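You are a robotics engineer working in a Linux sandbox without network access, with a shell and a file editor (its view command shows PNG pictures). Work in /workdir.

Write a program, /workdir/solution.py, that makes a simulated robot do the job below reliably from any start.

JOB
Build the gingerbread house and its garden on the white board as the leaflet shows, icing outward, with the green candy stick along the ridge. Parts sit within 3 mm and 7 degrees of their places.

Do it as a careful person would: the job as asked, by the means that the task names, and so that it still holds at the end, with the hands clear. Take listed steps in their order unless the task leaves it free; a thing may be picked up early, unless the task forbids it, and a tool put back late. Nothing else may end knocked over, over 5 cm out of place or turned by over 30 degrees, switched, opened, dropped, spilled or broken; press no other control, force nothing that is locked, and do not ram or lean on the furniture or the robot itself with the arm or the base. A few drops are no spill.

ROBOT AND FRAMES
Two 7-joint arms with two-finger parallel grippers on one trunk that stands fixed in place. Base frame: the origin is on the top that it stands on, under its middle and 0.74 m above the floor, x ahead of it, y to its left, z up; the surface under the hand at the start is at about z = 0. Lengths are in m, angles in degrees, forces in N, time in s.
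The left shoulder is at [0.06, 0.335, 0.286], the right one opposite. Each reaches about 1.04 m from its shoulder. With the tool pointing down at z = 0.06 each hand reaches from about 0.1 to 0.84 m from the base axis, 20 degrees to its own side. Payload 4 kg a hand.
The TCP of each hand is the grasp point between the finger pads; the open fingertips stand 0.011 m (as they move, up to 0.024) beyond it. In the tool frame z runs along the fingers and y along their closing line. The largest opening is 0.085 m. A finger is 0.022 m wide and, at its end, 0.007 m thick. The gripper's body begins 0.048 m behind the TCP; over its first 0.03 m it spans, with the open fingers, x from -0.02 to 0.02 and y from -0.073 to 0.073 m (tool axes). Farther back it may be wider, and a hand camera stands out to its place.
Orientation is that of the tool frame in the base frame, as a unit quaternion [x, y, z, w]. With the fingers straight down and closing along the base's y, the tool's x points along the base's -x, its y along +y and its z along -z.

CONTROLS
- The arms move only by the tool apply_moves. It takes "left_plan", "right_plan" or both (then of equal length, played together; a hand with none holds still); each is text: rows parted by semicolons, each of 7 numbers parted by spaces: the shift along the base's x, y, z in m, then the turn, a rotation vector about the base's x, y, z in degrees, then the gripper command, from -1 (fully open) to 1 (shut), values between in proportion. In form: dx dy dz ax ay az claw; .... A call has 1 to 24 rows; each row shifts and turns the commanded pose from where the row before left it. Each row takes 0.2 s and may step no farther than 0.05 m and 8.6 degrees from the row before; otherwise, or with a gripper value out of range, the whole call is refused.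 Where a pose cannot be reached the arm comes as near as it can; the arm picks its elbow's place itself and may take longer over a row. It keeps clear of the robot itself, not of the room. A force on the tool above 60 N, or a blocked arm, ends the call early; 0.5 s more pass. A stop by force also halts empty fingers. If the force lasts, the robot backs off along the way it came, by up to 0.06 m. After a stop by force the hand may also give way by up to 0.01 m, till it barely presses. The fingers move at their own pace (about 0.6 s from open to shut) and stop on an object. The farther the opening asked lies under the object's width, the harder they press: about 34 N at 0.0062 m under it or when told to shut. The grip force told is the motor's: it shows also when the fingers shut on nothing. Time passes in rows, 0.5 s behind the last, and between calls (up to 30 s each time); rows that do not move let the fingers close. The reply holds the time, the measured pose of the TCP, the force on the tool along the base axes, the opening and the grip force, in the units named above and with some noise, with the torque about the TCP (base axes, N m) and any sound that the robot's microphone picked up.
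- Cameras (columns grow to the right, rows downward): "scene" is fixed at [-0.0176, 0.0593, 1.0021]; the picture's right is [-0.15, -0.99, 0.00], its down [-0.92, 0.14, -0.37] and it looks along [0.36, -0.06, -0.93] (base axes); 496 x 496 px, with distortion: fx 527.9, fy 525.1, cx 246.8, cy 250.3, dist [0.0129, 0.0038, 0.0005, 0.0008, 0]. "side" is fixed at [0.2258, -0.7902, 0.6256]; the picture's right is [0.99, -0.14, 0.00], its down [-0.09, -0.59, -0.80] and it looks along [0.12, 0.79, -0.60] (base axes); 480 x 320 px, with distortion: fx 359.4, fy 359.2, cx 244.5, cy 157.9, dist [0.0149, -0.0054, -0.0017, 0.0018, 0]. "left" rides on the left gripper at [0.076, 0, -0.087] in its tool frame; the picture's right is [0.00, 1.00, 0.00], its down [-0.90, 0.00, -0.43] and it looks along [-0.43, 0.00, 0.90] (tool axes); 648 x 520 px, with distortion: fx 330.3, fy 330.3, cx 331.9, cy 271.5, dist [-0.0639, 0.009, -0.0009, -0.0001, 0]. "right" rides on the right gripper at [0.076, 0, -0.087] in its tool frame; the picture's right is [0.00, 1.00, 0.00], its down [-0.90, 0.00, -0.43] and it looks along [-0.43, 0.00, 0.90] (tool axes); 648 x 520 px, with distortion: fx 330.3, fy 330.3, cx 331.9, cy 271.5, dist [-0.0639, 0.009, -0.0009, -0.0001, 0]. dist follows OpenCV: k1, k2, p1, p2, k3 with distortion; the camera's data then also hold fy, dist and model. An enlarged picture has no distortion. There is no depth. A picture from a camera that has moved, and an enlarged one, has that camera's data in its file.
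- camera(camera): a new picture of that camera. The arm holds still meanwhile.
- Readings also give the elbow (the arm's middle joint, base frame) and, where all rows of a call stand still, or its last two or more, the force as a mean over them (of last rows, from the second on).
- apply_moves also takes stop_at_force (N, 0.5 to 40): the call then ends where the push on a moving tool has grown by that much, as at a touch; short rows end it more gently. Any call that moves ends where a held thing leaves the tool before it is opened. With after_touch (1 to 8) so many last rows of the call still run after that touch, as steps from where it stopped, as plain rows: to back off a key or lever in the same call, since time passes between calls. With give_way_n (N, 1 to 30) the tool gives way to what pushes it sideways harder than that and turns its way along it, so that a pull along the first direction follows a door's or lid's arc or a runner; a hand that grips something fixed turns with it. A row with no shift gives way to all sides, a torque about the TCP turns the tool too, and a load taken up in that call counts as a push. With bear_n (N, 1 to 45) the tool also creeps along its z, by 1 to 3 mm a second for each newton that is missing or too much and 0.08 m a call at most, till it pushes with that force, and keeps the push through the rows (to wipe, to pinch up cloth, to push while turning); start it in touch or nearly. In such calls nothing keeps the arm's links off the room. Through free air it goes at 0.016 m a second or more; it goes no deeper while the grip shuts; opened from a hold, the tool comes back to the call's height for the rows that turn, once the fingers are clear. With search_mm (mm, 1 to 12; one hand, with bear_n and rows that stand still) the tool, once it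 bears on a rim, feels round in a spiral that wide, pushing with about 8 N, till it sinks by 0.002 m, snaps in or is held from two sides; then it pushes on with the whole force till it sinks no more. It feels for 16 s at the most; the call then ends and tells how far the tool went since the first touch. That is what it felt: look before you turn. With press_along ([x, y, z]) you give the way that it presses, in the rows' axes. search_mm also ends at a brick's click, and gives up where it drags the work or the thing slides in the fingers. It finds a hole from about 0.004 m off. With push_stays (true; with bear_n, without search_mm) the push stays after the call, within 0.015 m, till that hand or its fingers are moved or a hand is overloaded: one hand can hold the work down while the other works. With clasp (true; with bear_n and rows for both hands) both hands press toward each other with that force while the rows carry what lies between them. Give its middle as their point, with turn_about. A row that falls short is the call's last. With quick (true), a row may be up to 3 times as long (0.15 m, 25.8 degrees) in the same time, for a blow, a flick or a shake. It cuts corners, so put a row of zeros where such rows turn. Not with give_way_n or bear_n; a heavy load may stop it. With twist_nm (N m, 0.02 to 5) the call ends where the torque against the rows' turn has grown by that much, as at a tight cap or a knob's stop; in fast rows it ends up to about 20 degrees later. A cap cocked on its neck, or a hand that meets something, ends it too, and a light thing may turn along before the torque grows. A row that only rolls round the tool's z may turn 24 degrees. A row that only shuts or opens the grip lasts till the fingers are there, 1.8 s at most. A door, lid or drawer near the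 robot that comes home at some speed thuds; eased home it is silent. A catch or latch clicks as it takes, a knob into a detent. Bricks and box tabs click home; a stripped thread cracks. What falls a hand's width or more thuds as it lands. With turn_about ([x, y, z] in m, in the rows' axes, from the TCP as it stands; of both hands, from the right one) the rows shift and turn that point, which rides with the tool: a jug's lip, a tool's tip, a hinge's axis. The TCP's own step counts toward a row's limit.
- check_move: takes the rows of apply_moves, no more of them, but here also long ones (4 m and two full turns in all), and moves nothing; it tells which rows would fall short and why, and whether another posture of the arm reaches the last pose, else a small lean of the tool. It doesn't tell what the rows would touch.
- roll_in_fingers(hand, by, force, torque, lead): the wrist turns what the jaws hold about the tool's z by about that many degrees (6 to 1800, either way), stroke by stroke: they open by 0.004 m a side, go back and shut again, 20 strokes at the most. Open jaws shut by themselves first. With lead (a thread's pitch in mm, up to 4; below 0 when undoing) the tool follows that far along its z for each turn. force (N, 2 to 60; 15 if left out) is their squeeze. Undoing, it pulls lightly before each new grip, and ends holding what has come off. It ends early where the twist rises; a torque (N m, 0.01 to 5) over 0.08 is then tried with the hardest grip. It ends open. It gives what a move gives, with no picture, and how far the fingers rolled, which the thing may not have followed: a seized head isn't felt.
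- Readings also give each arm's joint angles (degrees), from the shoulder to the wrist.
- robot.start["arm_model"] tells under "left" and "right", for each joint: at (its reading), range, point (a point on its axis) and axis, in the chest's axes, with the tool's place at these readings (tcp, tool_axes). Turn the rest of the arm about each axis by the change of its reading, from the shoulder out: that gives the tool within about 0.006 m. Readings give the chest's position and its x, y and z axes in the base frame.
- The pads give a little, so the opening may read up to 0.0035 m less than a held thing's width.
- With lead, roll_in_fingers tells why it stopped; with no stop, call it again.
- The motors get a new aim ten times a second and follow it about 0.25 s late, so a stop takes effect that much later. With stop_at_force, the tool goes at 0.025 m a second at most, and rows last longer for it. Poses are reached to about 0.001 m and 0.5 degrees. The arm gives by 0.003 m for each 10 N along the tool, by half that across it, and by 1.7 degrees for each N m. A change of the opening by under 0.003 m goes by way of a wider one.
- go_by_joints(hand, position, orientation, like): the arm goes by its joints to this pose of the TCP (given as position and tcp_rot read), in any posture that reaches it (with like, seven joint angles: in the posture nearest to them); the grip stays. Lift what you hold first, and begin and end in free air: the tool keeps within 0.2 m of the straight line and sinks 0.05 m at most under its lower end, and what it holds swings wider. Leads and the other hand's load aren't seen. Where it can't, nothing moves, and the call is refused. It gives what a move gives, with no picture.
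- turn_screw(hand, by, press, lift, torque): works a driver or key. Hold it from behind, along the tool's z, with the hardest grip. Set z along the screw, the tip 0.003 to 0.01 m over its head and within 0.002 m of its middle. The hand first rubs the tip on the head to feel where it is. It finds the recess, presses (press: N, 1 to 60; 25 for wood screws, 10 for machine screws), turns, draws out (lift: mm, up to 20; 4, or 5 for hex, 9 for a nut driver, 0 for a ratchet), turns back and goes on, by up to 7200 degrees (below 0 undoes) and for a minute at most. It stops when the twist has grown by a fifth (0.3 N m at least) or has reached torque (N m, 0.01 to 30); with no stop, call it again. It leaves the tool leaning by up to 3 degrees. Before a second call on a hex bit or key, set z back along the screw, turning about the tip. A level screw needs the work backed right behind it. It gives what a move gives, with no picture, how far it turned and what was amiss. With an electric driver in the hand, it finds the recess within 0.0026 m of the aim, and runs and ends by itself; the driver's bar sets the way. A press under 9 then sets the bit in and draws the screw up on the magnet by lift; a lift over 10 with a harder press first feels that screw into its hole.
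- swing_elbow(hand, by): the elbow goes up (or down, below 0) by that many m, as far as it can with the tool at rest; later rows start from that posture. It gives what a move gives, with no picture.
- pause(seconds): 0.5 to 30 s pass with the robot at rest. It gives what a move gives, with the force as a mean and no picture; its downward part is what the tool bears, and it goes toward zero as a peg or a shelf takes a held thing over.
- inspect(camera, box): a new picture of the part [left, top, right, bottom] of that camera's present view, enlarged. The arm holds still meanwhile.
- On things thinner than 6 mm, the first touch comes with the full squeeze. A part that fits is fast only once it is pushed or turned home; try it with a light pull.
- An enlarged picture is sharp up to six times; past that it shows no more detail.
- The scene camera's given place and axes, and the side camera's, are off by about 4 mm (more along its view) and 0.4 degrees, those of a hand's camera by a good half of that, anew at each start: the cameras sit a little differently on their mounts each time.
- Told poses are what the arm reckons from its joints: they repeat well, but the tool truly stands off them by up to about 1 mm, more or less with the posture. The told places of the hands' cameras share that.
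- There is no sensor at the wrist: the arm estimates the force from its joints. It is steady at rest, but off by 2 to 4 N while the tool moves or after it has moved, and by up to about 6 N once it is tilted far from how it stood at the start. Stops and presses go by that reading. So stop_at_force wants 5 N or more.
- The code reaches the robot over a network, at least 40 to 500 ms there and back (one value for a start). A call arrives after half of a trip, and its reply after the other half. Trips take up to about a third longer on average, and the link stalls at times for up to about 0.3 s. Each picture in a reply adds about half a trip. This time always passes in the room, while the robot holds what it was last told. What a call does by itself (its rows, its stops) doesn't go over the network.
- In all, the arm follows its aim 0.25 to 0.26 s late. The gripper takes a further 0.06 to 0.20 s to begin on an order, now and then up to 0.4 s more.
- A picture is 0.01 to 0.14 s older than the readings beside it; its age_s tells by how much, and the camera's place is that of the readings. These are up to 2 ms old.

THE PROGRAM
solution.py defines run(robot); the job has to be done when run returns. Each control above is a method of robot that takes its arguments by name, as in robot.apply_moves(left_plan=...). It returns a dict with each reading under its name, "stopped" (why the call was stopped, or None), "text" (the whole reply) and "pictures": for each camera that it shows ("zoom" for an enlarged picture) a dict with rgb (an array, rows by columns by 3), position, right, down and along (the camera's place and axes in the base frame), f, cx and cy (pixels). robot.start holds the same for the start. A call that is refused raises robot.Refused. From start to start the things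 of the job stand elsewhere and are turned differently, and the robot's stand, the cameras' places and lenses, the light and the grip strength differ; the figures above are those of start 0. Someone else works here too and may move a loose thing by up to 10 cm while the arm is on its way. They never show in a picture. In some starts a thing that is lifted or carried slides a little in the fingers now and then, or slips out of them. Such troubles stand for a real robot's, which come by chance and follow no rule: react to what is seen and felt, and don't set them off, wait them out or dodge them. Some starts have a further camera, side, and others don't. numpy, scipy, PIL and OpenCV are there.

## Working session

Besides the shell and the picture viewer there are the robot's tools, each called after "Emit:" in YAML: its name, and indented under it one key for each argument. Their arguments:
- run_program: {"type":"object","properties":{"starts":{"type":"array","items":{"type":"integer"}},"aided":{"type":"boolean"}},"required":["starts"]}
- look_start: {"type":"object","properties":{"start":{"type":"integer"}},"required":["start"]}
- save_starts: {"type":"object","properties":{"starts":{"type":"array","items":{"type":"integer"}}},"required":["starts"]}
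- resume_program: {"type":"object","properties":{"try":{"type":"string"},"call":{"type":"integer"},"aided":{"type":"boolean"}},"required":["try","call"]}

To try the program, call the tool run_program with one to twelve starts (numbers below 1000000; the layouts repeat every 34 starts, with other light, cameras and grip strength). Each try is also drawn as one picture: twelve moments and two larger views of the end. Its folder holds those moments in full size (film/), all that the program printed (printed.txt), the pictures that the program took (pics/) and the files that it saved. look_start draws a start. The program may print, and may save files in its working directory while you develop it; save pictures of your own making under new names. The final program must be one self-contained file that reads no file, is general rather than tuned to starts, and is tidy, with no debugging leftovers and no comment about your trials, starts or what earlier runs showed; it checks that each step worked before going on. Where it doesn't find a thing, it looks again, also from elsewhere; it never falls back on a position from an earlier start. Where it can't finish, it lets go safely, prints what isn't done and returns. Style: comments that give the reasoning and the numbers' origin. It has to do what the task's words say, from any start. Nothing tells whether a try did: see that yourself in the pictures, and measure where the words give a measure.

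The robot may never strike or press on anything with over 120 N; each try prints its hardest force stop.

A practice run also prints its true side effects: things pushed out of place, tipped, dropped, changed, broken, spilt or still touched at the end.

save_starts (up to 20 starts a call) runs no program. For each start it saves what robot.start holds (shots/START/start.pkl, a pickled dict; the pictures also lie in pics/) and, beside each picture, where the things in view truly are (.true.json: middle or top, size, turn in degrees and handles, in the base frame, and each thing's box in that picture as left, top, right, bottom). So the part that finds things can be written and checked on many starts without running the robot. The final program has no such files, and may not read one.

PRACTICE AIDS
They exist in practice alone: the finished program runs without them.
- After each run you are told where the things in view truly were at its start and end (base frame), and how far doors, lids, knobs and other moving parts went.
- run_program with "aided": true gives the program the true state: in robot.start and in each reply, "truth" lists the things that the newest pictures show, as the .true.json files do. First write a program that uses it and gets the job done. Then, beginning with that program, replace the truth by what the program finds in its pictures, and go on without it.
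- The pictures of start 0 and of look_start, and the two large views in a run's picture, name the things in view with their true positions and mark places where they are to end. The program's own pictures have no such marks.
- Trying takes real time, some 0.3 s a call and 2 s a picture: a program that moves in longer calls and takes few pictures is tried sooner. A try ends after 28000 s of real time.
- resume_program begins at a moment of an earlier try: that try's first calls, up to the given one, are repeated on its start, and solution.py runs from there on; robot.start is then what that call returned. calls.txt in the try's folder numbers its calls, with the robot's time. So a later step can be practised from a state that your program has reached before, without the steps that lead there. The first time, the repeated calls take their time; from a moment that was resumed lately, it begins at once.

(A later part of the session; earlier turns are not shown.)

```bash
cd /workdir; cat src/i_hands.py src/j_survey.py
```

```text
# ---------------------------------------------------------------- moving and looking

FINE = (2.5, 1.2, 0.7, 0.5)  # the rounds of a fit that starts within some 3 mm
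COARSE = (8, 3, 1.5, 0.8, 0.5)  # and of one that starts within 15 mm


class Hands:
    """The robot's controls, with the room's model kept up to date."""

    def __init__(self, robot):
        self.robot, self.room = robot, Room(robot.start)
        self.scene, self.scene_error = None, np.eye(4)

    def call(self, control, **arguments):
        reply = getattr(self.robot, control)(**arguments)
        for arm in self.room.arms:
            if arm.name + "_position" in reply:
                arm.read(reply)
        return reply

    def watch(self, arm, alarmed):
        """Makes sure after a move that the arm still has its load. A light grip can read as none, so the camera decides."""
        part, before = arm.load, arm.load.local
        if arm.grip > 15 and part.kind not in LYING and 2 < arm.width < 2 * PLATE:
            part.flatten(arm.width - 0.25)
            arm.held_width = arm.width
        gone = arm.width < arm.held_width - 2.5
        if not gone and arm.grip < min(1.2, arm.held_grip / 2) + 0.8 * alarmed:
            gone = self.refit([self.look(arm)], gripped(part, 3, 3), 0) < 0.6
            part.local, arm.held_grip = before, 0.0
        if gone:
            part.lose()
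            arm.load = None
            raise Failed("it slipped out of the fingers")

    @staticmethod
    def plan(arm, poses):
        rows = [np.r_[step(a, b) * (0.001, 0.001, 0.001, 1, 1, 1), arm.claw] for a, b in zip(poses, poses[1:])]
        return {arm.name + "_plan": ";".join(" ".join(f"{value:.5f}" for value in row) for row in rows)}

    def play(self, arm, poses, **options):
        """Goes through the poses, a row each; tells why it stopped, if it did."""
        while len(poses) > 1:
            stopped = self.call("apply_moves", **self.plan(arm, poses[:25]), **options)["stopped"]
            alarmed = "left the tool" in (stopped or "")
            if arm.load:
                self.watch(arm, alarmed)
            if stopped and not alarmed:
                return stopped
            nearest = 1 + np.argmin([sum(apart(arm.T, T)) for T in poses[1:25]])
            poses = [arm.T] + poses[nearest:] if alarmed else poses[24:]
        return None

    def slide(self, arm, *targets, pace=20.0, **options):
        """Goes in straight lines, pace mm a row. Steps count from the measured pose, so errors don't add up."""
        poses = [arm.T]
        for target in targets:
            start, (distance, angle) = poses[-1], apart(poses[-1], target)
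            count = int(max(distance / pace, angle / 5)) + 1
            poses += [moved(start, step(start, target) * (k + 1) / count) for k in range(count)]
        return self.play(arm, poses, **options)

    def fingers(self, arm, opening):
        arm.claw = 1 - 2 * opening / 85
        self.play(arm, [arm.T, arm.T])

    def grip(self, arm, width, soft):
        """Closes on a thing this wide, and tells whether it is there. Candy is hard; gingerbread keeps a dent.

        The fingers press harder the further they are sent under the thing's width; 2 mm give about 2.5 N.
        Sent under 6 mm they come with the full squeeze, so a plate is asked for no less than 6.2 mm.
        """
        opening, gentle = arm.width, soft and width > 6.4
        for attempt in range(6):
            asked = max(width - 2 - 0.8 * attempt, 6.2) if gentle else max(width - 6, 0)
            if attempt:
                self.fingers(arm, opening)
            self.fingers(arm, asked)
            print(" grip", width, round(asked, 1), round(arm.width, 1), arm.grip)
            if asked == 6.2 and arm.grip > 15:
                self.fingers(arm, 0)  # the plate is flattened now, and would fall out of that opening
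            elif arm.width > width + 1 or gentle and arm.grip > 7.5:
                self.call("pause", seconds=2)  # now and then the fingers are late, or overshoot and come back
                print(" paused", round(arm.width, 1), arm.grip)
            if arm.grip > (2.2 if asked == 6.2 else 1.5) or not gentle:
                break
        return max(width - 5, 2) < arm.width < width + 2 and arm.grip > 1.5

    def back_off(self, arm):
        """Draws the open fingers straight back, slowly while they are beside the part."""
        self.slide(arm, arm.T @ shift(z=-10), arm.T @ shift(z=-BACK), pace=12)

    def reaches(self, arm, poses):
        """Asks the robot whether it can follow these poses from where it is."""
        chosen = [poses[k] for k in np.unique(np.linspace(0, len(poses) - 1, 25).round().astype(int))]
        try:
            return not self.call("check_move", **self.plan(arm, chosen)).get(f"{arm.name} hand would fall short")
        except self.robot.Refused:
            return False

    def by_joints(self, arm, goal):
        """In pieces of at most 50 degrees, so that the tool stays near the way that was found free."""
        for q in np.linspace(arm.q, goal, int(np.abs(goal - arm.q).max() / 50) + 2)[1:]:
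            T = arm.chain.forward(q)[0][0]
            try:
                reply = self.call("go_by_joints", hand=arm.name, position=(T[:3, 3] / 1000).tolist(),
                                  orientation=Rotation.from_matrix(T[:3, :3]).as_quat().tolist(), like=q.tolist())
            except self.robot.Refused as refusal:
                raise NoWay(f"the {arm.name} arm refused its way: {refusal}")
            if arm.load:
                self.watch(arm, bool(reply["stopped"]))
            if reply["stopped"]:
                raise Failed(f"the {arm.name} arm was stopped: {reply['stopped']}")

    def travel(self, arm, goal, opening=None):
        """Takes the arm to a posture on a free way. The other one is parked first, unless it holds something."""
        other = self.room.other(arm)
        if goal is not arm.parked and not other.load:
            self.park(other)
        if opening and opening < arm.width - 2:
            self.fingers(arm, opening)
        way = self.room.route(arm, arm.q, goal, arm.width, arm.load, self.room.furniture() + other.boxes(other.q))

        # Rows are much faster than go_by_joints. Each leg starts and ends slowly, so no corner is cut.
        postures = [arm.q]
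        for a, b in zip(way, way[1:]):
            tools = arm.chain.forward(np.linspace(a, b, 21))[0]
            distance, angle = 20 * np.max([apart(*pair) for pair in zip(tools, tools[1:])], 0)
            count = int(1.3 * max(distance / 48, angle / 8.2)) + 2
            part = np.arange(1, count + 1) / count
            postures += list(a + (part - 0.28 * np.sin(2 * np.pi * part) / (2 * np.pi))[:, None] * (b - a))
        poses = list(arm.chain.forward(np.array(postures))[0])
        if self.reaches(arm, poses):
            stopped = self.play(arm, poses)
            if stopped:
                raise Failed(f"the {arm.name} arm was stopped: {stopped}")
        else:
            for q in way[1:]:
                self.by_joints(arm, q)
        if not near(arm.T, poses[-1], 8, 3):
            raise Failed(f"the {arm.name} arm fell short")
        if opening and opening > arm.width + 1:
            self.fingers(arm, opening)

    def park(self, arm):
        if not near(arm.T, arm.chain.forward(arm.parked)[0][0], 20, 10):
            self.travel(arm, arm.parked)

    def look(self, source, box=None):
        """A picture from an arm's camera or from a named one; enlarged, if a box is given."""
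        name = source if isinstance(source, str) else source.name
        reply = self.call("camera", camera=name) if box is None else self.call("inspect", camera=name, box=box)
        view = View(reply["pictures"][name if box is None else "zoom"], source)
        if view.arm:
            source.follow(view.T)
            view.T, view.tool, view.width = view.T @ source.mount_error, source.T, source.width
        elif name == "scene":
            view.T = self.scene_error @ view.T
            self.scene = self.scene if box else view
        return view

    def closer(self, view, centre, radius):
        """An enlarged picture of a ball of this radius, by the camera that took the plain view."""
        seen = apply(inv(view.T), centre)
        half = np.minimum(view.f * radius / seen[2] * view.size / view.size[1], view.size / 2)
        middle = np.clip(view.pixels(seen), half, view.size - half)
        return self.look(view.source, [int(value) for value in np.r_[middle - half, middle + half]])

    def visit(self, arms, points, distance, tilts=(0, 15, 30), **wishes):
        """A picture of the points from the camera of one of these arms."""
        options = [(cost, arm, q) for arm in arms
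                   for cost, q in self.room.viewpoints(arm, points, distance, tilts, **wishes)[:3]]
        for _, arm, q in sorted(options, key=lambda option: option[0]):
            try:
                self.travel(arm, q)
                return self.look(arm)
            except NoWay as trouble:
                print(trouble)
        raise NoWay("no arm finds a place to look from")

    def fit(self, views, loose, widths, shaky=(), sigma=(), bare=False):
        """Fits things to the views and leaves them where they fit best.

        loose lists a thing, a frame on its base, and how far it may shift along and turn about that
        frame's axes (sigmas). The shaky views share an error of their pose, of about sigma; that is fitted
        too, by the finger pads in them. What stands on a thing counts with it, unless that is fitted bare.
        """
        things, known = [thing for thing, _, _ in loose], self.room.known()
        tracked = things + [t for t in known if t.base in things and t not in things and not bare]
        rest = [t for t in known if t not in tracked]
        before = [thing.local for thing in things]
        grippers = [[(shape(v.width), v.tool) for shape in (finger_pads, finger_bodies)] if v.arm else [] for v in views]
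        for view, bodies in zip(views, grippers):
            bodies += [(gripper_shape(arm.width), arm.T) for arm in self.room.arms if arm.load and arm is not view.arm]

        def scene(x, k):
            for i, (thing, frame, _) in enumerate(loose):
                thing.local = frame @ small(x[6 * i:6 * i + 6]) @ inv(frame) @ before[i]
            seen = inv(views[k].T @ small(x[-6:]) if views[k] in shaky else views[k].T)
            bodies = [(t.shape, t.T) for t in tracked] + grippers[k] + [(t.shape, t.T) for t in rest]
            return [(shape, seen @ T) for shape, T in bodies] + [(self.room.backdrop, seen)]

        sigmas = np.maximum(np.concatenate([s for _, _, s in loose] + [sigma]), 1e-3)
        fit = Fit(views, scene, len(tracked) + bool(shaky), sigmas, widths)
        scene(fit.x, 0)
        fit.of = {thing: fit.support(k) for k, thing in enumerate(tracked)}
        for view in shaky:
            view.T = view.T @ small(fit.x[-6:])
        return fit

    def refit(self, views, loose, least, widths=FINE, **options):
        """Fits one thing and tells how well the pictures support it. Under least, it is left as it was."""
        thing, before = loose[0], loose[0].local
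        share, length = self.fit(views, [loose], widths, **options).of[thing]
        support = share * min(length / 25, 1)  # a few stray millimetres of edge prove nothing
        print("  refit", thing.kind, round(share, 2), round(length), step(before, thing.local).round(1))
        if support < least:
            thing.local = before
        return support
# ---------------------------------------------------------------- finding the things

def standing(thing, spread):
    """A thing on the table, for fit: it may be off by spread mm. The arm errs by 0.5 mm and 0.1 degrees."""
    return thing, thing.local, (spread, spread, 0.6, 0.1, 0.1, spread / 4)


def adrift(part, distance, angle):
    """A part that may be off in any direction."""
    return part, part.local @ shift(*part.shape.middle), (distance,) * 3 + (angle,) * 3


def slotted(part):
    """A part in a slot or hole: 0.5 mm of play lets it shift and lean a little."""
    if part.kind in LYING and abs(part.T[2, 2]) < 0.7:  # nothing holds the stick lengthwise on the ridge
        return part, part.local @ shift(*part.shape.middle), (0.5, 0.5, 2.0, 0.5, 0.5, 0)
    if part.kind in LYING:
        return part, part.local, (0.4, 0.4, 0.2, 2.0, 2.0, 8.0 * (part.kind == "cane"))
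    return part, part.local, (0.4, 0.4, 0.5 if part.kind == "roof" else 0.1, 1.0, 0.1, 0.5)


def gripped(part, distance, angle):
    """A part between the pads: it can slide along them and turn about their closing line. Held by its
    narrow or round sides, it can also rock."""
    closing, rocking = np.abs(part.local[1, :3]), 3.0 if part.base.held_width > 20 else 0.15
    return (part, pose(part.local[:3, :3], (0, 0, 15)),
            np.r_[0.15 + distance * (1 - closing), rocking + angle * closing])


def outline_points(thing):
    """A dozen points on a thing, to tell how much of it is in sight."""
    corners = thing.shape.corners
    return apply(thing.T, corners[np.linspace(0, len(corners) - 1, 12).astype(int)])


OBLIQUE = (-45, -30, -15, 45, 60, 75)  # tilts of the hand that give a view from 30 to 60 degrees off the vertical


class Survey(Hands):

    def search(self, view):
        pole = [(vec(-15 - 0.14 * z, 0, z), 70 if z < 120 else 25) for z in range(40, 700, 15)]
        return Search(view, pole + [s for arm in self.room.arms if arm is not view.arm for s in arm.spheres()])

    def spot(self, search, thing, last=None):
        """Puts the thing where it fits the picture best, and tells how well; 1 is enough to be sure of it.

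        If its last pose is given, it is looked for within the 10 cm by which someone may have moved it.
        """
        leaflet, found = thing.kind == "leaflet", [(0.0, thing.T)]

        def allowed(places):
            yaw = np.radians(places[:, 2])
            normals = np.c_[0.866 * np.sin(yaw), -0.866 * np.cos(yaw), np.full(len(yaw), 0.5)]
            seen = (unit(search.view.T[:3, 3] - places * (1, 1, 0)) * normals).sum(1) > (0.45 if leaflet else -1)
            if last is None:
                return seen
            return seen & (np.linalg.norm(places[:, :2] - last[:2, 3], axis=1) < 140) & (np.cos(yaw - np.radians(yaw_of(last))) > 0.3)

        for score, place in search.best(probes_for(thing, self.room.on(thing)), 30 if leaflet else 20, 5, allowed):
            thing.put(flat(*place, REST_HEIGHT[thing.kind]))
            support = self.fit([search.view], [standing(thing, 20)], (5, 5, 3, 2, 1)).support()[0]
            found.append((score + 0.5 * support if leaflet else (score + 2 * support) / 2.3, thing.T))
        merit, T = max(found, key=lambda item: item[0])
        thing.put(T)
        return merit

    def overviews(self, distance):
        """Pictures of the table, for as long as more are wanted: the scene camera's, then the hands' from above."""
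        for arm in sorted(self.room.arms, key=lambda arm: arm.T[2, 3]):
            if arm.T[2, 3] < 220 and self.reaches(arm, [arm.T, shift(z=70) @ arm.T]):
                self.slide(arm, shift(z=70) @ arm.T)
            self.park(arm)
        yield self.look("scene")
        for x, y in ((420, 0), (300, 350), (300, -350), (120, 150), (120, -150)):
            try:
                yield self.visit(self.room.arms, vec((x, y, 0)), distance, without=self.room.known())
            except NoWay as trouble:
                print(trouble)

    def find_furniture(self):
        room, away = self.room, flat(5000, 0, 0)
        for kind in ("board", "large rack", "small rack", "leaflet"):
            room.things[kind] = thing = Thing(kind, away)
            room.parts += [Thing(part, T, thing, rack_seat(kind, part, T)) for part, T in RACK_PLACES.get(kind, [])]
        best = {thing: (0.0, away) for thing in room.things.values()}
        for view in self.overviews(560):
            search = self.search(view)
            for thing in sorted(best, key=lambda thing: best[thing][0] < 1):
                if best[thing][0] < 1:
                    best[thing] = max(best[thing], (self.spot(search, thing), thing.T), key=lambda item: item[0])
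                    thing.put(best[thing][1])
                    print("found", thing.kind, round(best[thing][0], 2), thing.T[:2, 3].round(), round(yaw_of(thing.T)))
                if best[thing][0] >= 1:
                    search.cover([thing] + room.on(thing))
            if min(merit for merit, _ in best.values()) >= 1:
                return
        for thing, (merit, _) in best.items():
            if merit < 0.6:
                raise Failed(f"the {thing.kind} can't be found")

    def examine(self, arms, base):
        """Measures the board or a rack from close above. From afar, it looks much the same from both ends."""
        for _ in range(3):
            view, tries = self.visit(arms, base.T[None, :3, 3], 300, without=self.room.parts), []
            for T in spun(base.T, 2):
                base.put(T)
                tries.append((self.fit([view], [standing(base, 10)], (8, 5, 3) + FINE).support()[0], base.T))
            print("examine", base.kind, [round(m, 2) for m, _ in tries])
            support, T = max(tries, key=lambda item: item[0])
            base.put(T)
            if support > 0.65:
                return view
            self.spot(self.search(view), base)
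        raise Failed(f"the {base.kind} can't be made out")

    def survey(self):
        room = self.room
        rise = {arm: max(380 - arm.T[2, 3], 0) for arm in room.arms}
        plans = [self.plan(arm, [shift(z=z) @ arm.T for z in np.linspace(0, rise[arm], 6)]) for arm in room.arms]
        self.call("apply_moves", **plans[0], **plans[1])
        self.find_furniture()
        room.unknown = []

        # Each hand looks at the board and at the nearer rack, which also tells how its camera sits.
        board, racks = room.things["board"], [room.things["large rack"], room.things["small rack"]]
        if sum(np.linalg.norm(a.chain.shoulder - r.T[:3, 3]) - np.linalg.norm(a.chain.shoulder - o.T[:3, 3])
               for a, r, o in zip(room.arms, racks, racks[::-1])) > 0:
            racks.reverse()
        for arm, rack in zip(room.arms, racks):
            views = [self.examine([arm], base) for base in (board, rack)]
            # A hand's camera sits about 2 mm and 0.25 degrees off its told place.
            fit = self.fit(views, [standing(board, 5), standing(rack, 5)], (5, 3) + FINE, views, (2, 2, 2, 0.3, 0.3, 0.3))
            arm.mount_error = small(fit.x[-6:])
            print("calibrated", arm.name, fit.x[-6:].round(2), np.round([fit.of[board][0], fit.of[rack][0]], 2))
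        # What the hands have measured shows the scene camera's error, which is twice that.
        loose = [standing(base, 1) for base in [board] + racks] + [standing(room.things["leaflet"], 15)]
        told = self.scene.T
        fit = self.fit([self.scene], loose, (8, 5, 3, 2, 1), [self.scene], (5, 5, 8, 0.5, 0.5, 0.5))
        self.scene_error = self.scene.T @ inv(told)
        print("scene", fit.x[-6:].round(1), [round(fit.of[t][0], 2) for t in room.things.values()], fit.x[[0, 1, 6, 7, 12, 13, 18, 19]].round(1))
        lollipop = Thing("lollipop", np.eye(4))
        lollipop.lose()
        room.parts.append(lollipop)
        self.find_lollipop(lollipop, next(self.overviews(0)))

    def look_over(self):
        """Clears the scene camera's view, and finds again whatever of the board, racks and leaflet was moved."""
        search, strays = self.search(next(self.overviews(0))), []
        for thing in self.room.things.values():
            old = thing.T
            staying = self.fit([search.view], [standing(thing, 4)], COARSE[1:-1]).support()[0]
            self.spot(search, thing, old)
            support = self.fit([search.view], [standing(thing, 1)], COARSE[2:-1]).support()[0]
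            print("over", thing.kind, round(staying, 2), round(support, 2), np.round(apart(old, thing.T)))
            if support > staying - 0.03 and not near(old, thing.T, *((25, 8) if thing.kind == "leaflet" else (9, 3))):
                strays.append(thing)
            else:
                thing.put(old)
        for thing in strays:
            if thing.kind != "leaflet":
                view = self.visit(self.room.arms, thing.T[None, :3, 3], 300, without=self.room.parts)
                self.refit([view], standing(thing, 8), 0.6, COARSE)

    def locate(self, base, view, bare=False):
        """Measures the board or a rack anew in a hand's view; the arms' errors differ by 3 mm between postures.

        The parts on it help to find it, but lean a little; its openings are best measured bare.
        """
        if self.refit([view], standing(base, 3), 0.7, COARSE) < 0.7:
            raise Failed(f"the {base.kind} isn't where it was")
        if bare:
            self.refit([view], standing(base, 1), 0.7, FINE[1:], bare=True)

    def align(self, view, base):
        """Corrects the view's pose by the board or rack in it, so that it can be used together with others."""
        before = base.local
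        self.refit([view], (base, before, (2.5, 2.5, 2, 0.3, 0.3, 0.6)), 0.6, COARSE)
        correction, base.local = before @ inv(base.local), before
        view.T, view.tool = correction @ view.T, correction @ view.tool
        return view

    def find_lollipop(self, part, view):
        """Finds the yellow head, on the table or on a rack, and then the white stick that leaves it."""
        search = self.search(view)
        for pixel, area in search.blobs("yellow")[:3]:
            base = next((t for t in self.room.things.values() if t.kind != "leaflet" and
                         (np.abs(apply(inv(t.T), view.on_level(pixel, t.T[2, 3] + 13))[:2]) < t.shape.corners.max(0)[:2]).all()), None)
            head = view.on_level(pixel, 13 + (base.T[2, 3] if base else 0))
            if not 0.1 < area / (np.pi * (13 * view.f / apply(inv(view.T), head)[2]) ** 2) < 1.6:
                continue
            if view.f / apply(inv(view.T), head)[2] < 1:
                return self.find_lollipop(part, self.closer(view, head, 110))
            poses = [shift(*head) @ turn(z=yaw) @ turn(y=-tilt) @ shift(z=-67)
                     for tilt in (81, 180) for yaw in range(0, 360, 3)]
            stick = grid([0], [0], range(2, 50, 3))
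            along = np.array([apply(T, stick) for T in poses])
            sideways = unit(np.cross(along[:, -1] - along[:, 0], along[:, 0] - view.T[:3, 3]))[:, None]
            light = [np.log(view.colours(view.project(along + d * sideways))[..., 2] + 8) for d in (0, -6, 6)]
            ridge = (light[0] - np.maximum(light[1], light[2])).clip(-0.1, 0.3).mean(1)
            part.put(poses[ridge.argmax()])
            fit = self.fit([view], [(part, shift(*head), (3, 3, 1, 2, 2, 3))], (3, 1.5, 0.8, 0.5))
            print("lollipop", head.round(), ridge.max().round(2), part.T[:3, 2].round(2), fit.x.round(1), np.round(fit.of[part], 2))
            if fit.of[part][0] > 0.5:
                part.lost = False
                return True
        return False

    def find(self, part):
        if part.kind == "lollipop":
            for view in self.overviews(450):
                if self.find_lollipop(part, view):
                    return
        self.fit([self.closer(self.scene, part.T[:3, 3] * (1, 1, 0), 250)], [standing(self.room.things["board"], 0.01)], (1,))
        raise NoWay("it can't be found")
```

```bash
cd /workdir; cat src/a_math.py src/b_shapes.py src/e_room.py
```

```text
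import itertools

import cv2
import numpy as np
from numpy.linalg import inv
from scipy.ndimage import gaussian_filter1d
from scipy.sparse.csgraph import dijkstra
from scipy.spatial.transform import Rotation

HANDS = ("left", "right")


class Failed(Exception):
    """A step did not work; the text says why."""


class NoWay(Failed):
    """The planning found no way to do a step; nothing was moved."""


# ---------------------------------------------------------------- poses (4 x 4, mm and degrees)

def vec(*values):
    return np.array(values, float)


def unit(v):
    return v / np.maximum(np.linalg.norm(v, axis=-1, keepdims=True), 1e-12)


def pose(rotation, position):
    T = np.eye(4)
    T[:3, :3], T[:3, 3] = rotation, position
    return T


def shift(x=0.0, y=0.0, z=0.0):
    return pose(np.eye(3), (x, y, z))


def turn(x=0.0, y=0.0, z=0.0):
    """The turn by this rotation vector."""
    return pose(cv2.Rodrigues(np.radians(vec(x, y, z)))[0], (0, 0, 0))


def flat(x, y, yaw, z=0.0):
    return shift(x, y, z) @ turn(z=yaw)


def small(six):
    return shift(*six[:3]) @ turn(*six[3:])


def apply(T, points):
    return points @ T[:3, :3].T + T[:3, 3]


def step(a, b):
    """Shift and rotation vector from pose a to pose b, in the axes that both are given in."""
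    return np.r_[b[:3, 3] - a[:3, 3], Rotation.from_matrix(b[:3, :3] @ a[:3, :3].T).as_rotvec(degrees=True)]


def moved(T, six):
    """The pose T after such a step."""
    return pose(turn(*six[3:])[:3, :3] @ T[:3, :3], T[:3, 3] + six[:3])


def apart(a, b):
    """Distance and angle between two poses."""
    d = step(a, b)
    return np.linalg.norm(d[:3]), np.linalg.norm(d[3:])


def near(a, b, distance, angle):
    return bool(np.all(np.less(apart(a, b), (distance, angle))))


def yaw_of(T):
    return np.degrees(np.arctan2(T[1, 0], T[0, 0]))


def turns_about(axis, angles):
    """One rotation matrix for each angle (radians) about the same unit axis."""
    K = np.cross(np.eye(3), axis)
    return np.eye(3) + np.sin(angles)[:, None, None] * K + (1 - np.cos(angles))[:, None, None] * (K @ K)


DOWN = turn(y=180)  # fingers straight down, closing along y, the camera on the side of -x
# ---------------------------------------------------------------- the kit
# All sizes were measured in close pictures of the parts. A plate's frame has x along it, z up from the
# line that it rests on, and its iced face looking along -y.

COLOURS = {"table": [(88, 112, 86)], "board": [(195, 190, 180)], "wood": [(170, 128, 72)], "ginger": [(130, 76, 38)],
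           "white": [(195, 195, 190)], "yellow": [(205, 160, 25)], "paper": [(190, 178, 155)],
           "red": [(145, 28, 28)], "dark": [(40, 40, 40)], "pad": [(100, 98, 98)],
           "red candy": [(175, 135, 130), (135, 40, 35), (195, 180, 170)], "green candy": [(195, 195, 190), (45, 110, 55)],
           "room": [(60, 50, 45), (190, 190, 190), (70, 80, 120)]}
MATERIALS = list(COLOURS)
PLATE = 3.3  # half of a plate's thickness


class Shape:
    """Flat faces for drawing, with their edges for fitting, and boxes for keeping clear of it."""

    def __init__(self):
        self.faces, self.boxes, self.marks = [], [], []

    def prism(self, loops, half, material, T=np.eye(4)):
        """An outline in x and z (anticlockwise; holes after it, clockwise), this thick along y."""
        near, far = ([apply(T, np.insert(np.array(loop, float), 1, y, 1)) for loop in loops] for y in (-half, half))
        self.faces += [(near, material), ([loop[::-1] for loop in far], material)]
        for a, b in zip(near, far):
            self.faces += [([np.array([a[k], a[k - 1], b[k - 1], b[k]])], material) for k in range(len(a))]
        return self

    def block(self, low, high, material, T=np.eye(4)):
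        loop = [(low[0], low[2]), (high[0], low[2]), (high[0], high[2]), (low[0], high[2])]
        return self.prism([loop], (high[1] - low[1]) / 2, material, T @ shift(y=(high[1] + low[1]) / 2))

    def tube(self, path, radii, material, T=np.eye(4), sides=14):
        """A round body along a path in x and z."""
        path = np.insert(np.array(path, float), 1, 0, 1)
        across = np.cross(vec(0, 1, 0), unit(np.gradient(path, axis=0)))
        angles = np.linspace(0, 2 * np.pi, sides, endpoint=False)[:, None]
        rings = [apply(T, p + r * (np.cos(angles) * u + np.sin(angles) * vec(0, 1, 0)))
                 for p, u, r in zip(path, across, np.broadcast_to(radii, len(path)))]
        return self.loft(rings, material)

    def loft(self, rings, material):
        """A skin over a row of rings, which run anticlockwise as seen from the last one."""
        self.faces += [([rings[0][::-1]], material), ([rings[-1]], material)]
        for a, b in zip(rings, rings[1:]):
            self.faces += [([np.array([a[k - 1], a[k], b[k], b[k - 1]])], material) for k in range(len(a))]
        return self

    def box(self, low, high, T=np.eye(4)):
        self.boxes.append((T @ shift(*np.add(low, high) / 2), np.subtract(high, low) / 2))
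        return self

    def slabs(self, *spans):
        """Boxes of a plate's thickness, each given as half width, bottom and top."""
        for half, bottom, top in spans:
            self.box((-half, -PLATE, bottom), (half, PLATE, top))
        return self

    def thinned(self, factor):
        shape = Shape()
        shape.faces = [([loop * (1, factor, 1) for loop in loops], material) for loops, material in self.faces]
        shape.boxes = self.boxes
        return shape.finish()

    def finish(self):
        self.normals = np.array([unit(np.cross(f[0], np.roll(f[0], -1, 0)).sum(0)) for f, _ in self.faces])
        self.offsets = np.array([n @ f[0][0] for n, (f, _) in zip(self.normals, self.faces)])
        self.materials = np.array([MATERIALS.index(m) for _, m in self.faces])
        found = {}
        for i, (loops, _) in enumerate(self.faces):
            for loop in loops:
                for a, b in zip(loop, np.roll(loop, -1, 0)):
                    found.setdefault(frozenset((tuple(a.round(3)), tuple(b.round(3)))), []).append((a, b, i))
        pairs = [e for e in found.values() if len(e) == 2]
        self.edges = np.array([e[0][:2] for e in pairs])
        self.edge_faces = np.array([(e[0][2], e[1][2]) for e in pairs])
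        self.sharp = (self.normals[self.edge_faces[:, 0]] * self.normals[self.edge_faces[:, 1]]).sum(1) < 0.6
        self.corners = np.unique(self.edges.reshape(-1, 3), axis=0)
        self.middle = (self.corners.min(0) + self.corners.max(0)) / 2
        self.radius = np.linalg.norm(self.corners - self.middle, axis=1).max()
        return self


def mirrored(half):
    """The whole outline from its right half, given from the bottom up."""
    left = [(-x, z) for x, z in half[::-1] if x > 0]
    return list(half) + left


def arc(x, z, radius, start, end, count):
    angles = np.radians(np.linspace(start, end, count))
    return list(zip(x + radius * np.cos(angles), z + radius * np.sin(angles)))


def rounded(x, z, radius, middle=0.0):
    """A rectangle of these half sizes with round corners."""
    return mirrored(arc(x - radius, middle - z + radius, radius, -90, 0, 4)
                    + arc(x - radius, middle + z - radius, radius, 0, 90, 4))


def tab(half):
    return [(half - 1.5, -10), (half, -8), (half, 0)]


APEX = 105.5  # the gables' peak over the board; their slopes fall at 45 degrees
SLOPE = shift(z=APEX) @ turn(y=45)  # x down the right-hand slope, z out of it


def gable(doorway):
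    lug = apply(SLOPE, vec((61, 0, 0), (61, 0, 7.5), (59.5, 0, 10), (48.5, 0, 10), (47, 0, 7.5), (47, 0, 0)))
    half = [(35, 0), (36.2, 2.5), (36.2, 29.5), (43.8, 29.5), (43.8, 2.5), (45, 0), (56, 0), (56, APEX - 56)]
    half = doorway + half + [(x, z) for x, _, z in lug] + [(0, APEX)]
    shape = Shape().prism([mirrored(half)], PLATE, "ginger").slabs((56, 0, APEX - 56))
    shape.box((0, -PLATE, -66), (66, PLATE, 0), SLOPE)
    for side in (np.eye(4), turn(z=180)):
        shape.box((60, -PLATE, -30), (79, PLATE, 0), side @ SLOPE).box((47, -PLATE, 0), (61, PLATE, 10), side @ SLOPE)
    return shape.finish()


def kit():
    boughs = [(31, 0), (31, 4), (19, 24.2), (24.7, 24.2), (14, 45), (18.7, 45)]
    wall = tab(25) + [(60, 0), (60, 59), (50, 59), (48.8, 56.5), (48.8, 29.5), (41.2, 29.5), (41.2, 56.5), (40, 59)]
    fence = tab(18) + [(28, 0), (28, 26), (21, 34), (14, 26), (7, 34), (0, 26)]
    tabbed = tab(15) + boughs + [(9.6, 62), (5, 62), (3.8, 59.5), (3.8, 31)]
    pointed = [(3.8, 31), (3.8, 2.5), (5, 0)] + boughs + [(0, 80)]
    lug_holes = [[(x - 4.2, 29), (x - 4.2, 44.4), (x + 4.2, 44.4), (x + 4.2, 29)] for x in (-45, 45)]
    hook = [(11 - x, z) for x, z in arc(0, 65.5, 11, 0, 185, 9)] + [(21.7, 62), (21.5, 60)]
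    ball = np.radians(np.linspace(11, 172, 11))
    return {
        "wall": Shape().prism([mirrored(wall)], PLATE, "ginger").slabs((60, 0, 59), (25, -10, 0)).finish(),
        "door gable": gable(arc(0, 28, 13, 84, 0, 6) + [(13, 0)]),
        "window gable": gable([]),
        "roof": Shape().prism([rounded(68, 45, 3, 45)] + lug_holes, PLATE, "ginger").slabs((68, 0, 90)).finish(),
        "door": Shape().prism([mirrored(tab(11) + [(16, 0)] + arc(0, 30, 16, 0, 82, 6))], PLATE, "ginger")
                       .prism([mirrored([(13.1, 2)] + arc(0, 30, 13.1, 0, 82, 6))], 0.1, "red", shift(y=-PLATE - 0.1))
                       .slabs((16, 0, 38), (11, -10, 46)).finish(),
        "fence": Shape().prism([mirrored(fence)], PLATE, "ginger").slabs((28, 0, 34), (18, -10, 0)).finish(),
        "tabbed tree": Shape().prism([mirrored(tabbed)], PLATE, "ginger")
                              .slabs((15, -10, 0), (31, 0, 14), (25, 14, 34), (19, 34, 53), (14, 53, 62)).finish(),
        "pointed tree": Shape().prism([mirrored(pointed)], PLATE, "ginger")
                               .slabs((31, 0, 14), (25, 14, 34), (19, 34, 53), (14, 53, 66), (7, 66, 80)).finish(),
        # The round parts stand on their origin. A cane's hook points along x.
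        "cane": Shape().tube([(0, 0), (0, 63.5)] + hook, [4, 4] + [4.2] * 10 + [3.2], "red candy")
                       .box((-4, -4, 0), (4, 4, 70)).box((-4, -4, 59), (26.2, 4, 81)).finish(),
        "stick": Shape().tube([(0, 0), (0, 130)], 5.5, "green candy").box((-5.5, -5.5, 0), (5.5, 5.5, 130)).finish(),
        "lollipop": Shape().tube([(0, 0), (0, 54.3)], 2.5, "white")
                           .tube([(0, z) for z in 67 - 13 * np.cos(ball)], 13 * np.sin(ball), "yellow")
                           .box((-2.5, -2.5, 0), (2.5, 2.5, 55)).box((-12, -12, 55), (12, 12, 79)).finish(),
    }


# The openings in the board and the racks. Slots: middle, yaw and half length. Holes: middle and radius.
SLOTS = {"board": [(-65, 25, 90, 25.6), (15, 25, 90, 25.6), (85, 35, 0, 15.6), (-25, -30, 0, 11.6),
                   (-79, -82, 0, 18.6), (29, -82, 0, 18.6)],
         "large rack": [(0, 46 * k - 115, 0, half) for k, half in enumerate((25.6, 25.6, 56.6, 56.6, 68.6, 68.6))],
         "small rack": [(-30, 46 * k - 115, 0, half) for k, half in enumerate((11.6, 18.6, 18.6, 15.6, 31.6))]}
HOLES = {"board": [(-55, -58, 4.4), (5, -58, 4.4), (95, -60, 3)], "large rack": [],
         "small rack": [(45, -110, 3), (45, -50, 4.4), (45, 10, 4.4), (45, 70, 6)]}
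REST_HEIGHT = {"board": 20, "large rack": 22, "small rack": 22, "leaflet": 0}


def slab(kind, half_x, half_y, radius, fillet, material):
    """The board or a rack, with its corners and edges rounded; its origin is the middle of its top."""
    height = REST_HEIGHT[kind]
    profile = arc(-fillet, fillet - height, fillet, -90, 0, 4) + arc(-fillet, -fillet, fillet, 0, 90, 4)
    shape = Shape().loft([np.insert(rounded(half_x + out, half_y + out, radius + out), 2, z, 1) for out, z in profile], material)
    # The openings look dark from the foot of their 1.2 mm chamfer on.
    shape.marks = [apply(flat(x, y, yaw, -1.2), vec((-1, -1, 0), (1, -1, 0), (1, 1, 0), (-1, 1, 0)) * (half, 3.8, 0))
                   for x, y, yaw, half in SLOTS[kind]]
    shape.marks += [np.insert(np.array(arc(x, y, r, 0, 330, 12)), 2, -1.2, 1) for x, y, r in HOLES[kind]]
    return shape.box((-half_x, -half_y, -height), (half_x, half_y, 0)).finish()


SHAPES = kit()
SHAPES["board"] = slab("board", 130, 100, 5, 2, "board")
SHAPES["large rack"] = slab("large rack", 80, 135, 4, 1, "wood")
SHAPES["small rack"] = slab("small rack", 75, 135, 4, 1, "wood")
# The leaflet is A3 and leans back by 30 degrees on a stand; its origin is the middle of its lower edge.
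SHAPES["leaflet"] = (Shape().block((-210, 0, 0), (210, 4, 297), "paper", turn(x=-30))
                     .box((-210, 0, 0), (210, 6, 297), turn(x=-30)).box((-210, 140, 0), (210, 200, 240))
                     .box((-210, 70, 0), (210, 140, 120)).finish())

# Where the kit's parts stand in the racks: in a row 46 mm apart, on their shoulders or 11 mm deep.
RACK_PLACES = {
    "large rack": [("wall", shift(0, -115)), ("wall", shift(0, -69)),
                   ("door gable", shift(0, -23, -11)), ("window gable", shift(0, 23, -11)),
                   ("roof", shift(0, 69, -11)), ("roof", shift(0, 115, -11))],
    "small rack": [("door", shift(-30, -115)), ("fence", shift(-30, -69)), ("fence", shift(-30, -23)),
                   ("tabbed tree", shift(-30, 23)), ("pointed tree", shift(-30, 69, -11)),
                   ("cane", flat(45, -50, 90, -18) @ turn(y=2.5)), ("cane", flat(45, 10, 90, -18) @ turn(y=2.5)),
                   ("stick", shift(45, 70, -18))],
}


def finger_tip(width):
    """How far the fingertips stand beyond the TCP: each finger swings on a link 57.1 mm long."""
    return np.sqrt(57.1 ** 2 - (width / 2 - 5) ** 2) - 32.5


def finger_links(width):
    """The inner and the outer link of the finger on the +y side: a frame with z along it, length and half width."""
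    inner, tip = width / 2, finger_tip(width)
    elbow = (np.interp(width, (0, 25, 85), (55, 58, 61)), np.interp(width, (0, 25, 85), (-60, -66, -85)))
    for a, b, half in (((inner + 8.2, tip - 43), (13.2, -75), 19), ((inner + 25, tip - 49), elbow, 7.5)):
        y, z = np.subtract(b, a)
        yield shift(0, *a) @ turn(x=np.degrees(np.arctan2(-y, z))), np.hypot(y, z), half


def finger_pads(width):
    shape, tip = Shape(), finger_tip(width)
    outline = mirrored([(11, tip - 37.5)] + arc(6, tip - 5, 5, 0, 90, 4))
    for side in (1, -1):
        shape.prism([outline], 0.5, "dark", shift(y=side * (width / 2 + 0.5)))
        shape.prism([outline], 2.8, "pad", shift(y=side * (width / 2 + 3.81)))
    return shape.finish()


def finger_bodies(width):
    """What else of the gripper its own camera sees; drawn a little large, since it only hides things."""
    shape, inner, tip = Shape(), width / 2, finger_tip(width)
    for side in (np.eye(4), turn(z=180)):
        shape.block((-8, inner + 6.5, tip - 45), (8, inner + 14, tip - 6), "dark", side)
        shape.block((-8, inner + 6.5, tip - 56), (8, inner + 31, tip - 38), "dark", side)
        for frame, length, half in finger_links(width):
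            shape.block((-half, -7, -6), (half, 7, length + 6), "dark", side @ frame)
    return shape.block((-14, -25, -70), (14, 25, -45), "dark").finish()
# ---------------------------------------------------------------- the room, and keeping clear of it

class Solids:
    """Boxes, each given as pose, half sizes and a radius by which it is grown on all sides."""

    def __init__(self, boxes):
        self.T, self.half, self.radius = (np.array(column, float) for column in zip(*boxes))

    def gaps(self, frames, fixed, cap=30.0):
        """The least distance to the fixed solids, for each set of poses that these solids may take."""
        frames = frames.reshape(-1, 4, 4)
        own = np.arange(len(frames)) % len(self.T)
        bounds = (np.linalg.norm(self.half, axis=1) + self.radius)[own] + cap
        # Only pairs count in which the ball around one box comes near the other box.
        centres = inv(fixed.T)[:, :3].astype(np.float32) @ frames[:, :, 3].T.astype(np.float32)
        outside = np.maximum(np.abs(centres) - fixed.half[..., None].astype(np.float32), 0)
        j, i = np.nonzero(np.sqrt((outside * outside).sum(1)) < fixed.radius[:, None] + bounds)
        R, t = fixed.T[j, :3, :3].transpose(0, 2, 1) @ frames[i, :3, :3], centres[j, :, i]
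        a, b = fixed.half[j], self.half[own[i]]

        # Two boxes are at least as far apart as their shadows on any axis. The best axis is a face's
        # normal, the cross of two edges, or the line between the nearest corners.
        near = t
        for _ in range(3):
            inner = np.clip(((np.clip(near, -a, a) - t)[:, None] @ R)[:, 0], -b, b)
            near = t + (R @ inner[..., None])[..., 0]
        mine, theirs = R.transpose(0, 2, 1), np.broadcast_to(np.eye(3), R.shape)
        crosses = np.cross(theirs[:, :, None], mine[:, None]).reshape(-1, 9, 3)
        axes = unit(np.concatenate([theirs, mine, crosses, (near - np.clip(near, -a, a))[:, None]], 1) + 1e-9)
        between = np.abs(axes @ t[..., None]) - np.abs(axes) @ a[..., None] - np.abs(axes @ R) @ b[..., None]
        least = np.full(len(frames) // len(self.T), cap)
        np.minimum.at(least, i // len(self.T), between.max((1, 2)) - fixed.radius[j] - self.radius[own[i]])
        return least

    def crossed(self, starts, ends):
        """Whether each of these straight lines passes through one of the solids."""
        a, b = (np.einsum("nji,nmj->nmi", self.T[:, :3, :3], p - self.T[:, None, :3, 3]) for p in (starts, ends))
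        half = (self.half + self.radius[:, None])[:, None]
        parts = (np.stack([-half, half]) - a) / (b - a + 1e-9)
        return (parts.min(0).max(2).clip(0) < parts.max(0).min(2).clip(None, 1)).any(0)


def span(low, high, radius=0.0, T=np.eye(4)):
    return T @ shift(*np.add(low, high) / 2), np.subtract(high, low) / 2, radius


def gripper_boxes(width):
    """The gripper in its tool frame, as measured in pictures; the margins grow towards the wrist."""
    inner, tip = width / 2, finger_tip(width)
    boxes = [span((-20, -38, -80), (20, 38, -47), 2),        # palm
             span((-20, -25, -125), (20, 25, -100), 22),     # body
             span((-60, -20, -122), (-30, 20, -78), 4),      # plug
             span((57, -22, -120), (99, 22, -75), 5),        # camera
             span((-20, -25, -165), (60, 25, -140), 25),     # wrist flange
             span((0, 0, -310), (0, 0, -170), 56)]           # wrist
    for side in (np.eye(4), turn(z=180)):
        boxes += [span((-11, inner, tip - 37.5), (11, inner + 7, tip - 3), 0, side),
                  span((-8.5, inner, tip - 3), (8.5, inner + 7, tip), 0, side),
                  span((-7.5, inner + 6.5, tip - 45), (7.5, inner + 13, tip - 6.5), 0.3, side),
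                  span((-7.5, inner + 6.5, tip - 56), (7.5, inner + 31, tip - 39), 1, side),
                  span((-7.5, 30, -90), (7.5, 66, np.interp(width, (0, 85), (-55, -78))), 2, side)]
        for frame, length, half in finger_links(width):
            boxes.append(span((-half, -6, -6), (half, 6, length + 6), 1, side @ frame))
    return boxes


def gripper_shape(width):
    """A gripper as the other hand's camera sees it; it only hides things."""
    shape = Shape()
    for T, half, radius in gripper_boxes(width):
        shape.block(-half - radius, half + radius, "dark", T)
    return shape.finish()


class Thing:
    """A shape whose pose is given on its base: a rack, the board, a hand, or none for the table."""

    def __init__(self, kind, local, base=None, seat=None):
        self.kind, self.shape, self.local, self.base = kind, SHAPES[kind], local, base
        self.seat, self.done, self.lost = seat, False, False
        self.slid = False  # it has moved in the fingers, and has to be measured anew
        self.false_alarms = 0  # how often in a row that measurement found it unmoved
        self.misses = 0  # how often it has missed its seat
        self.thickness = 2 * PLATE

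    @property
    def T(self):
        return self.local if self.base is None else self.base.T @ self.local

    def put(self, T, base=None):
        self.local, self.base = T if base is None else inv(base.T) @ T, base

    def flatten(self, thickness):
        """A plate that got the full squeeze stays thinner."""
        if thickness < self.thickness - 0.2:
            self.thickness, self.shape = thickness, SHAPES[self.kind].thinned(thickness / (2 * PLATE))

    def lose(self):
        """Its pose now only tells where it was last."""
        self.put(self.T)
        self.seat, self.done, self.lost, self.slid = None, False, True, False

    def boxes(self, T=None):
        # Only the scene camera measures the leaflet, so it gets a wide margin.
        T = self.T if T is None else T
        return [(T @ frame, half, 12 * (self.kind == "leaflet")) for frame, half in self.shape.boxes]


TABLE = span((-2000, -2000, -100), (2000, 2000, 0))
# The camera post between the arms: its foot, its bracket, and its pole that leans back by 8 degrees.
POST = [span((-20, -20, 0), (20, 20, 15), 40), span((-70, -27, 0), (73, 27, 105), 3),
        span((0, 0, 110), (0, 0, 750), 28, shift(-15) @ turn(y=-8))]
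```

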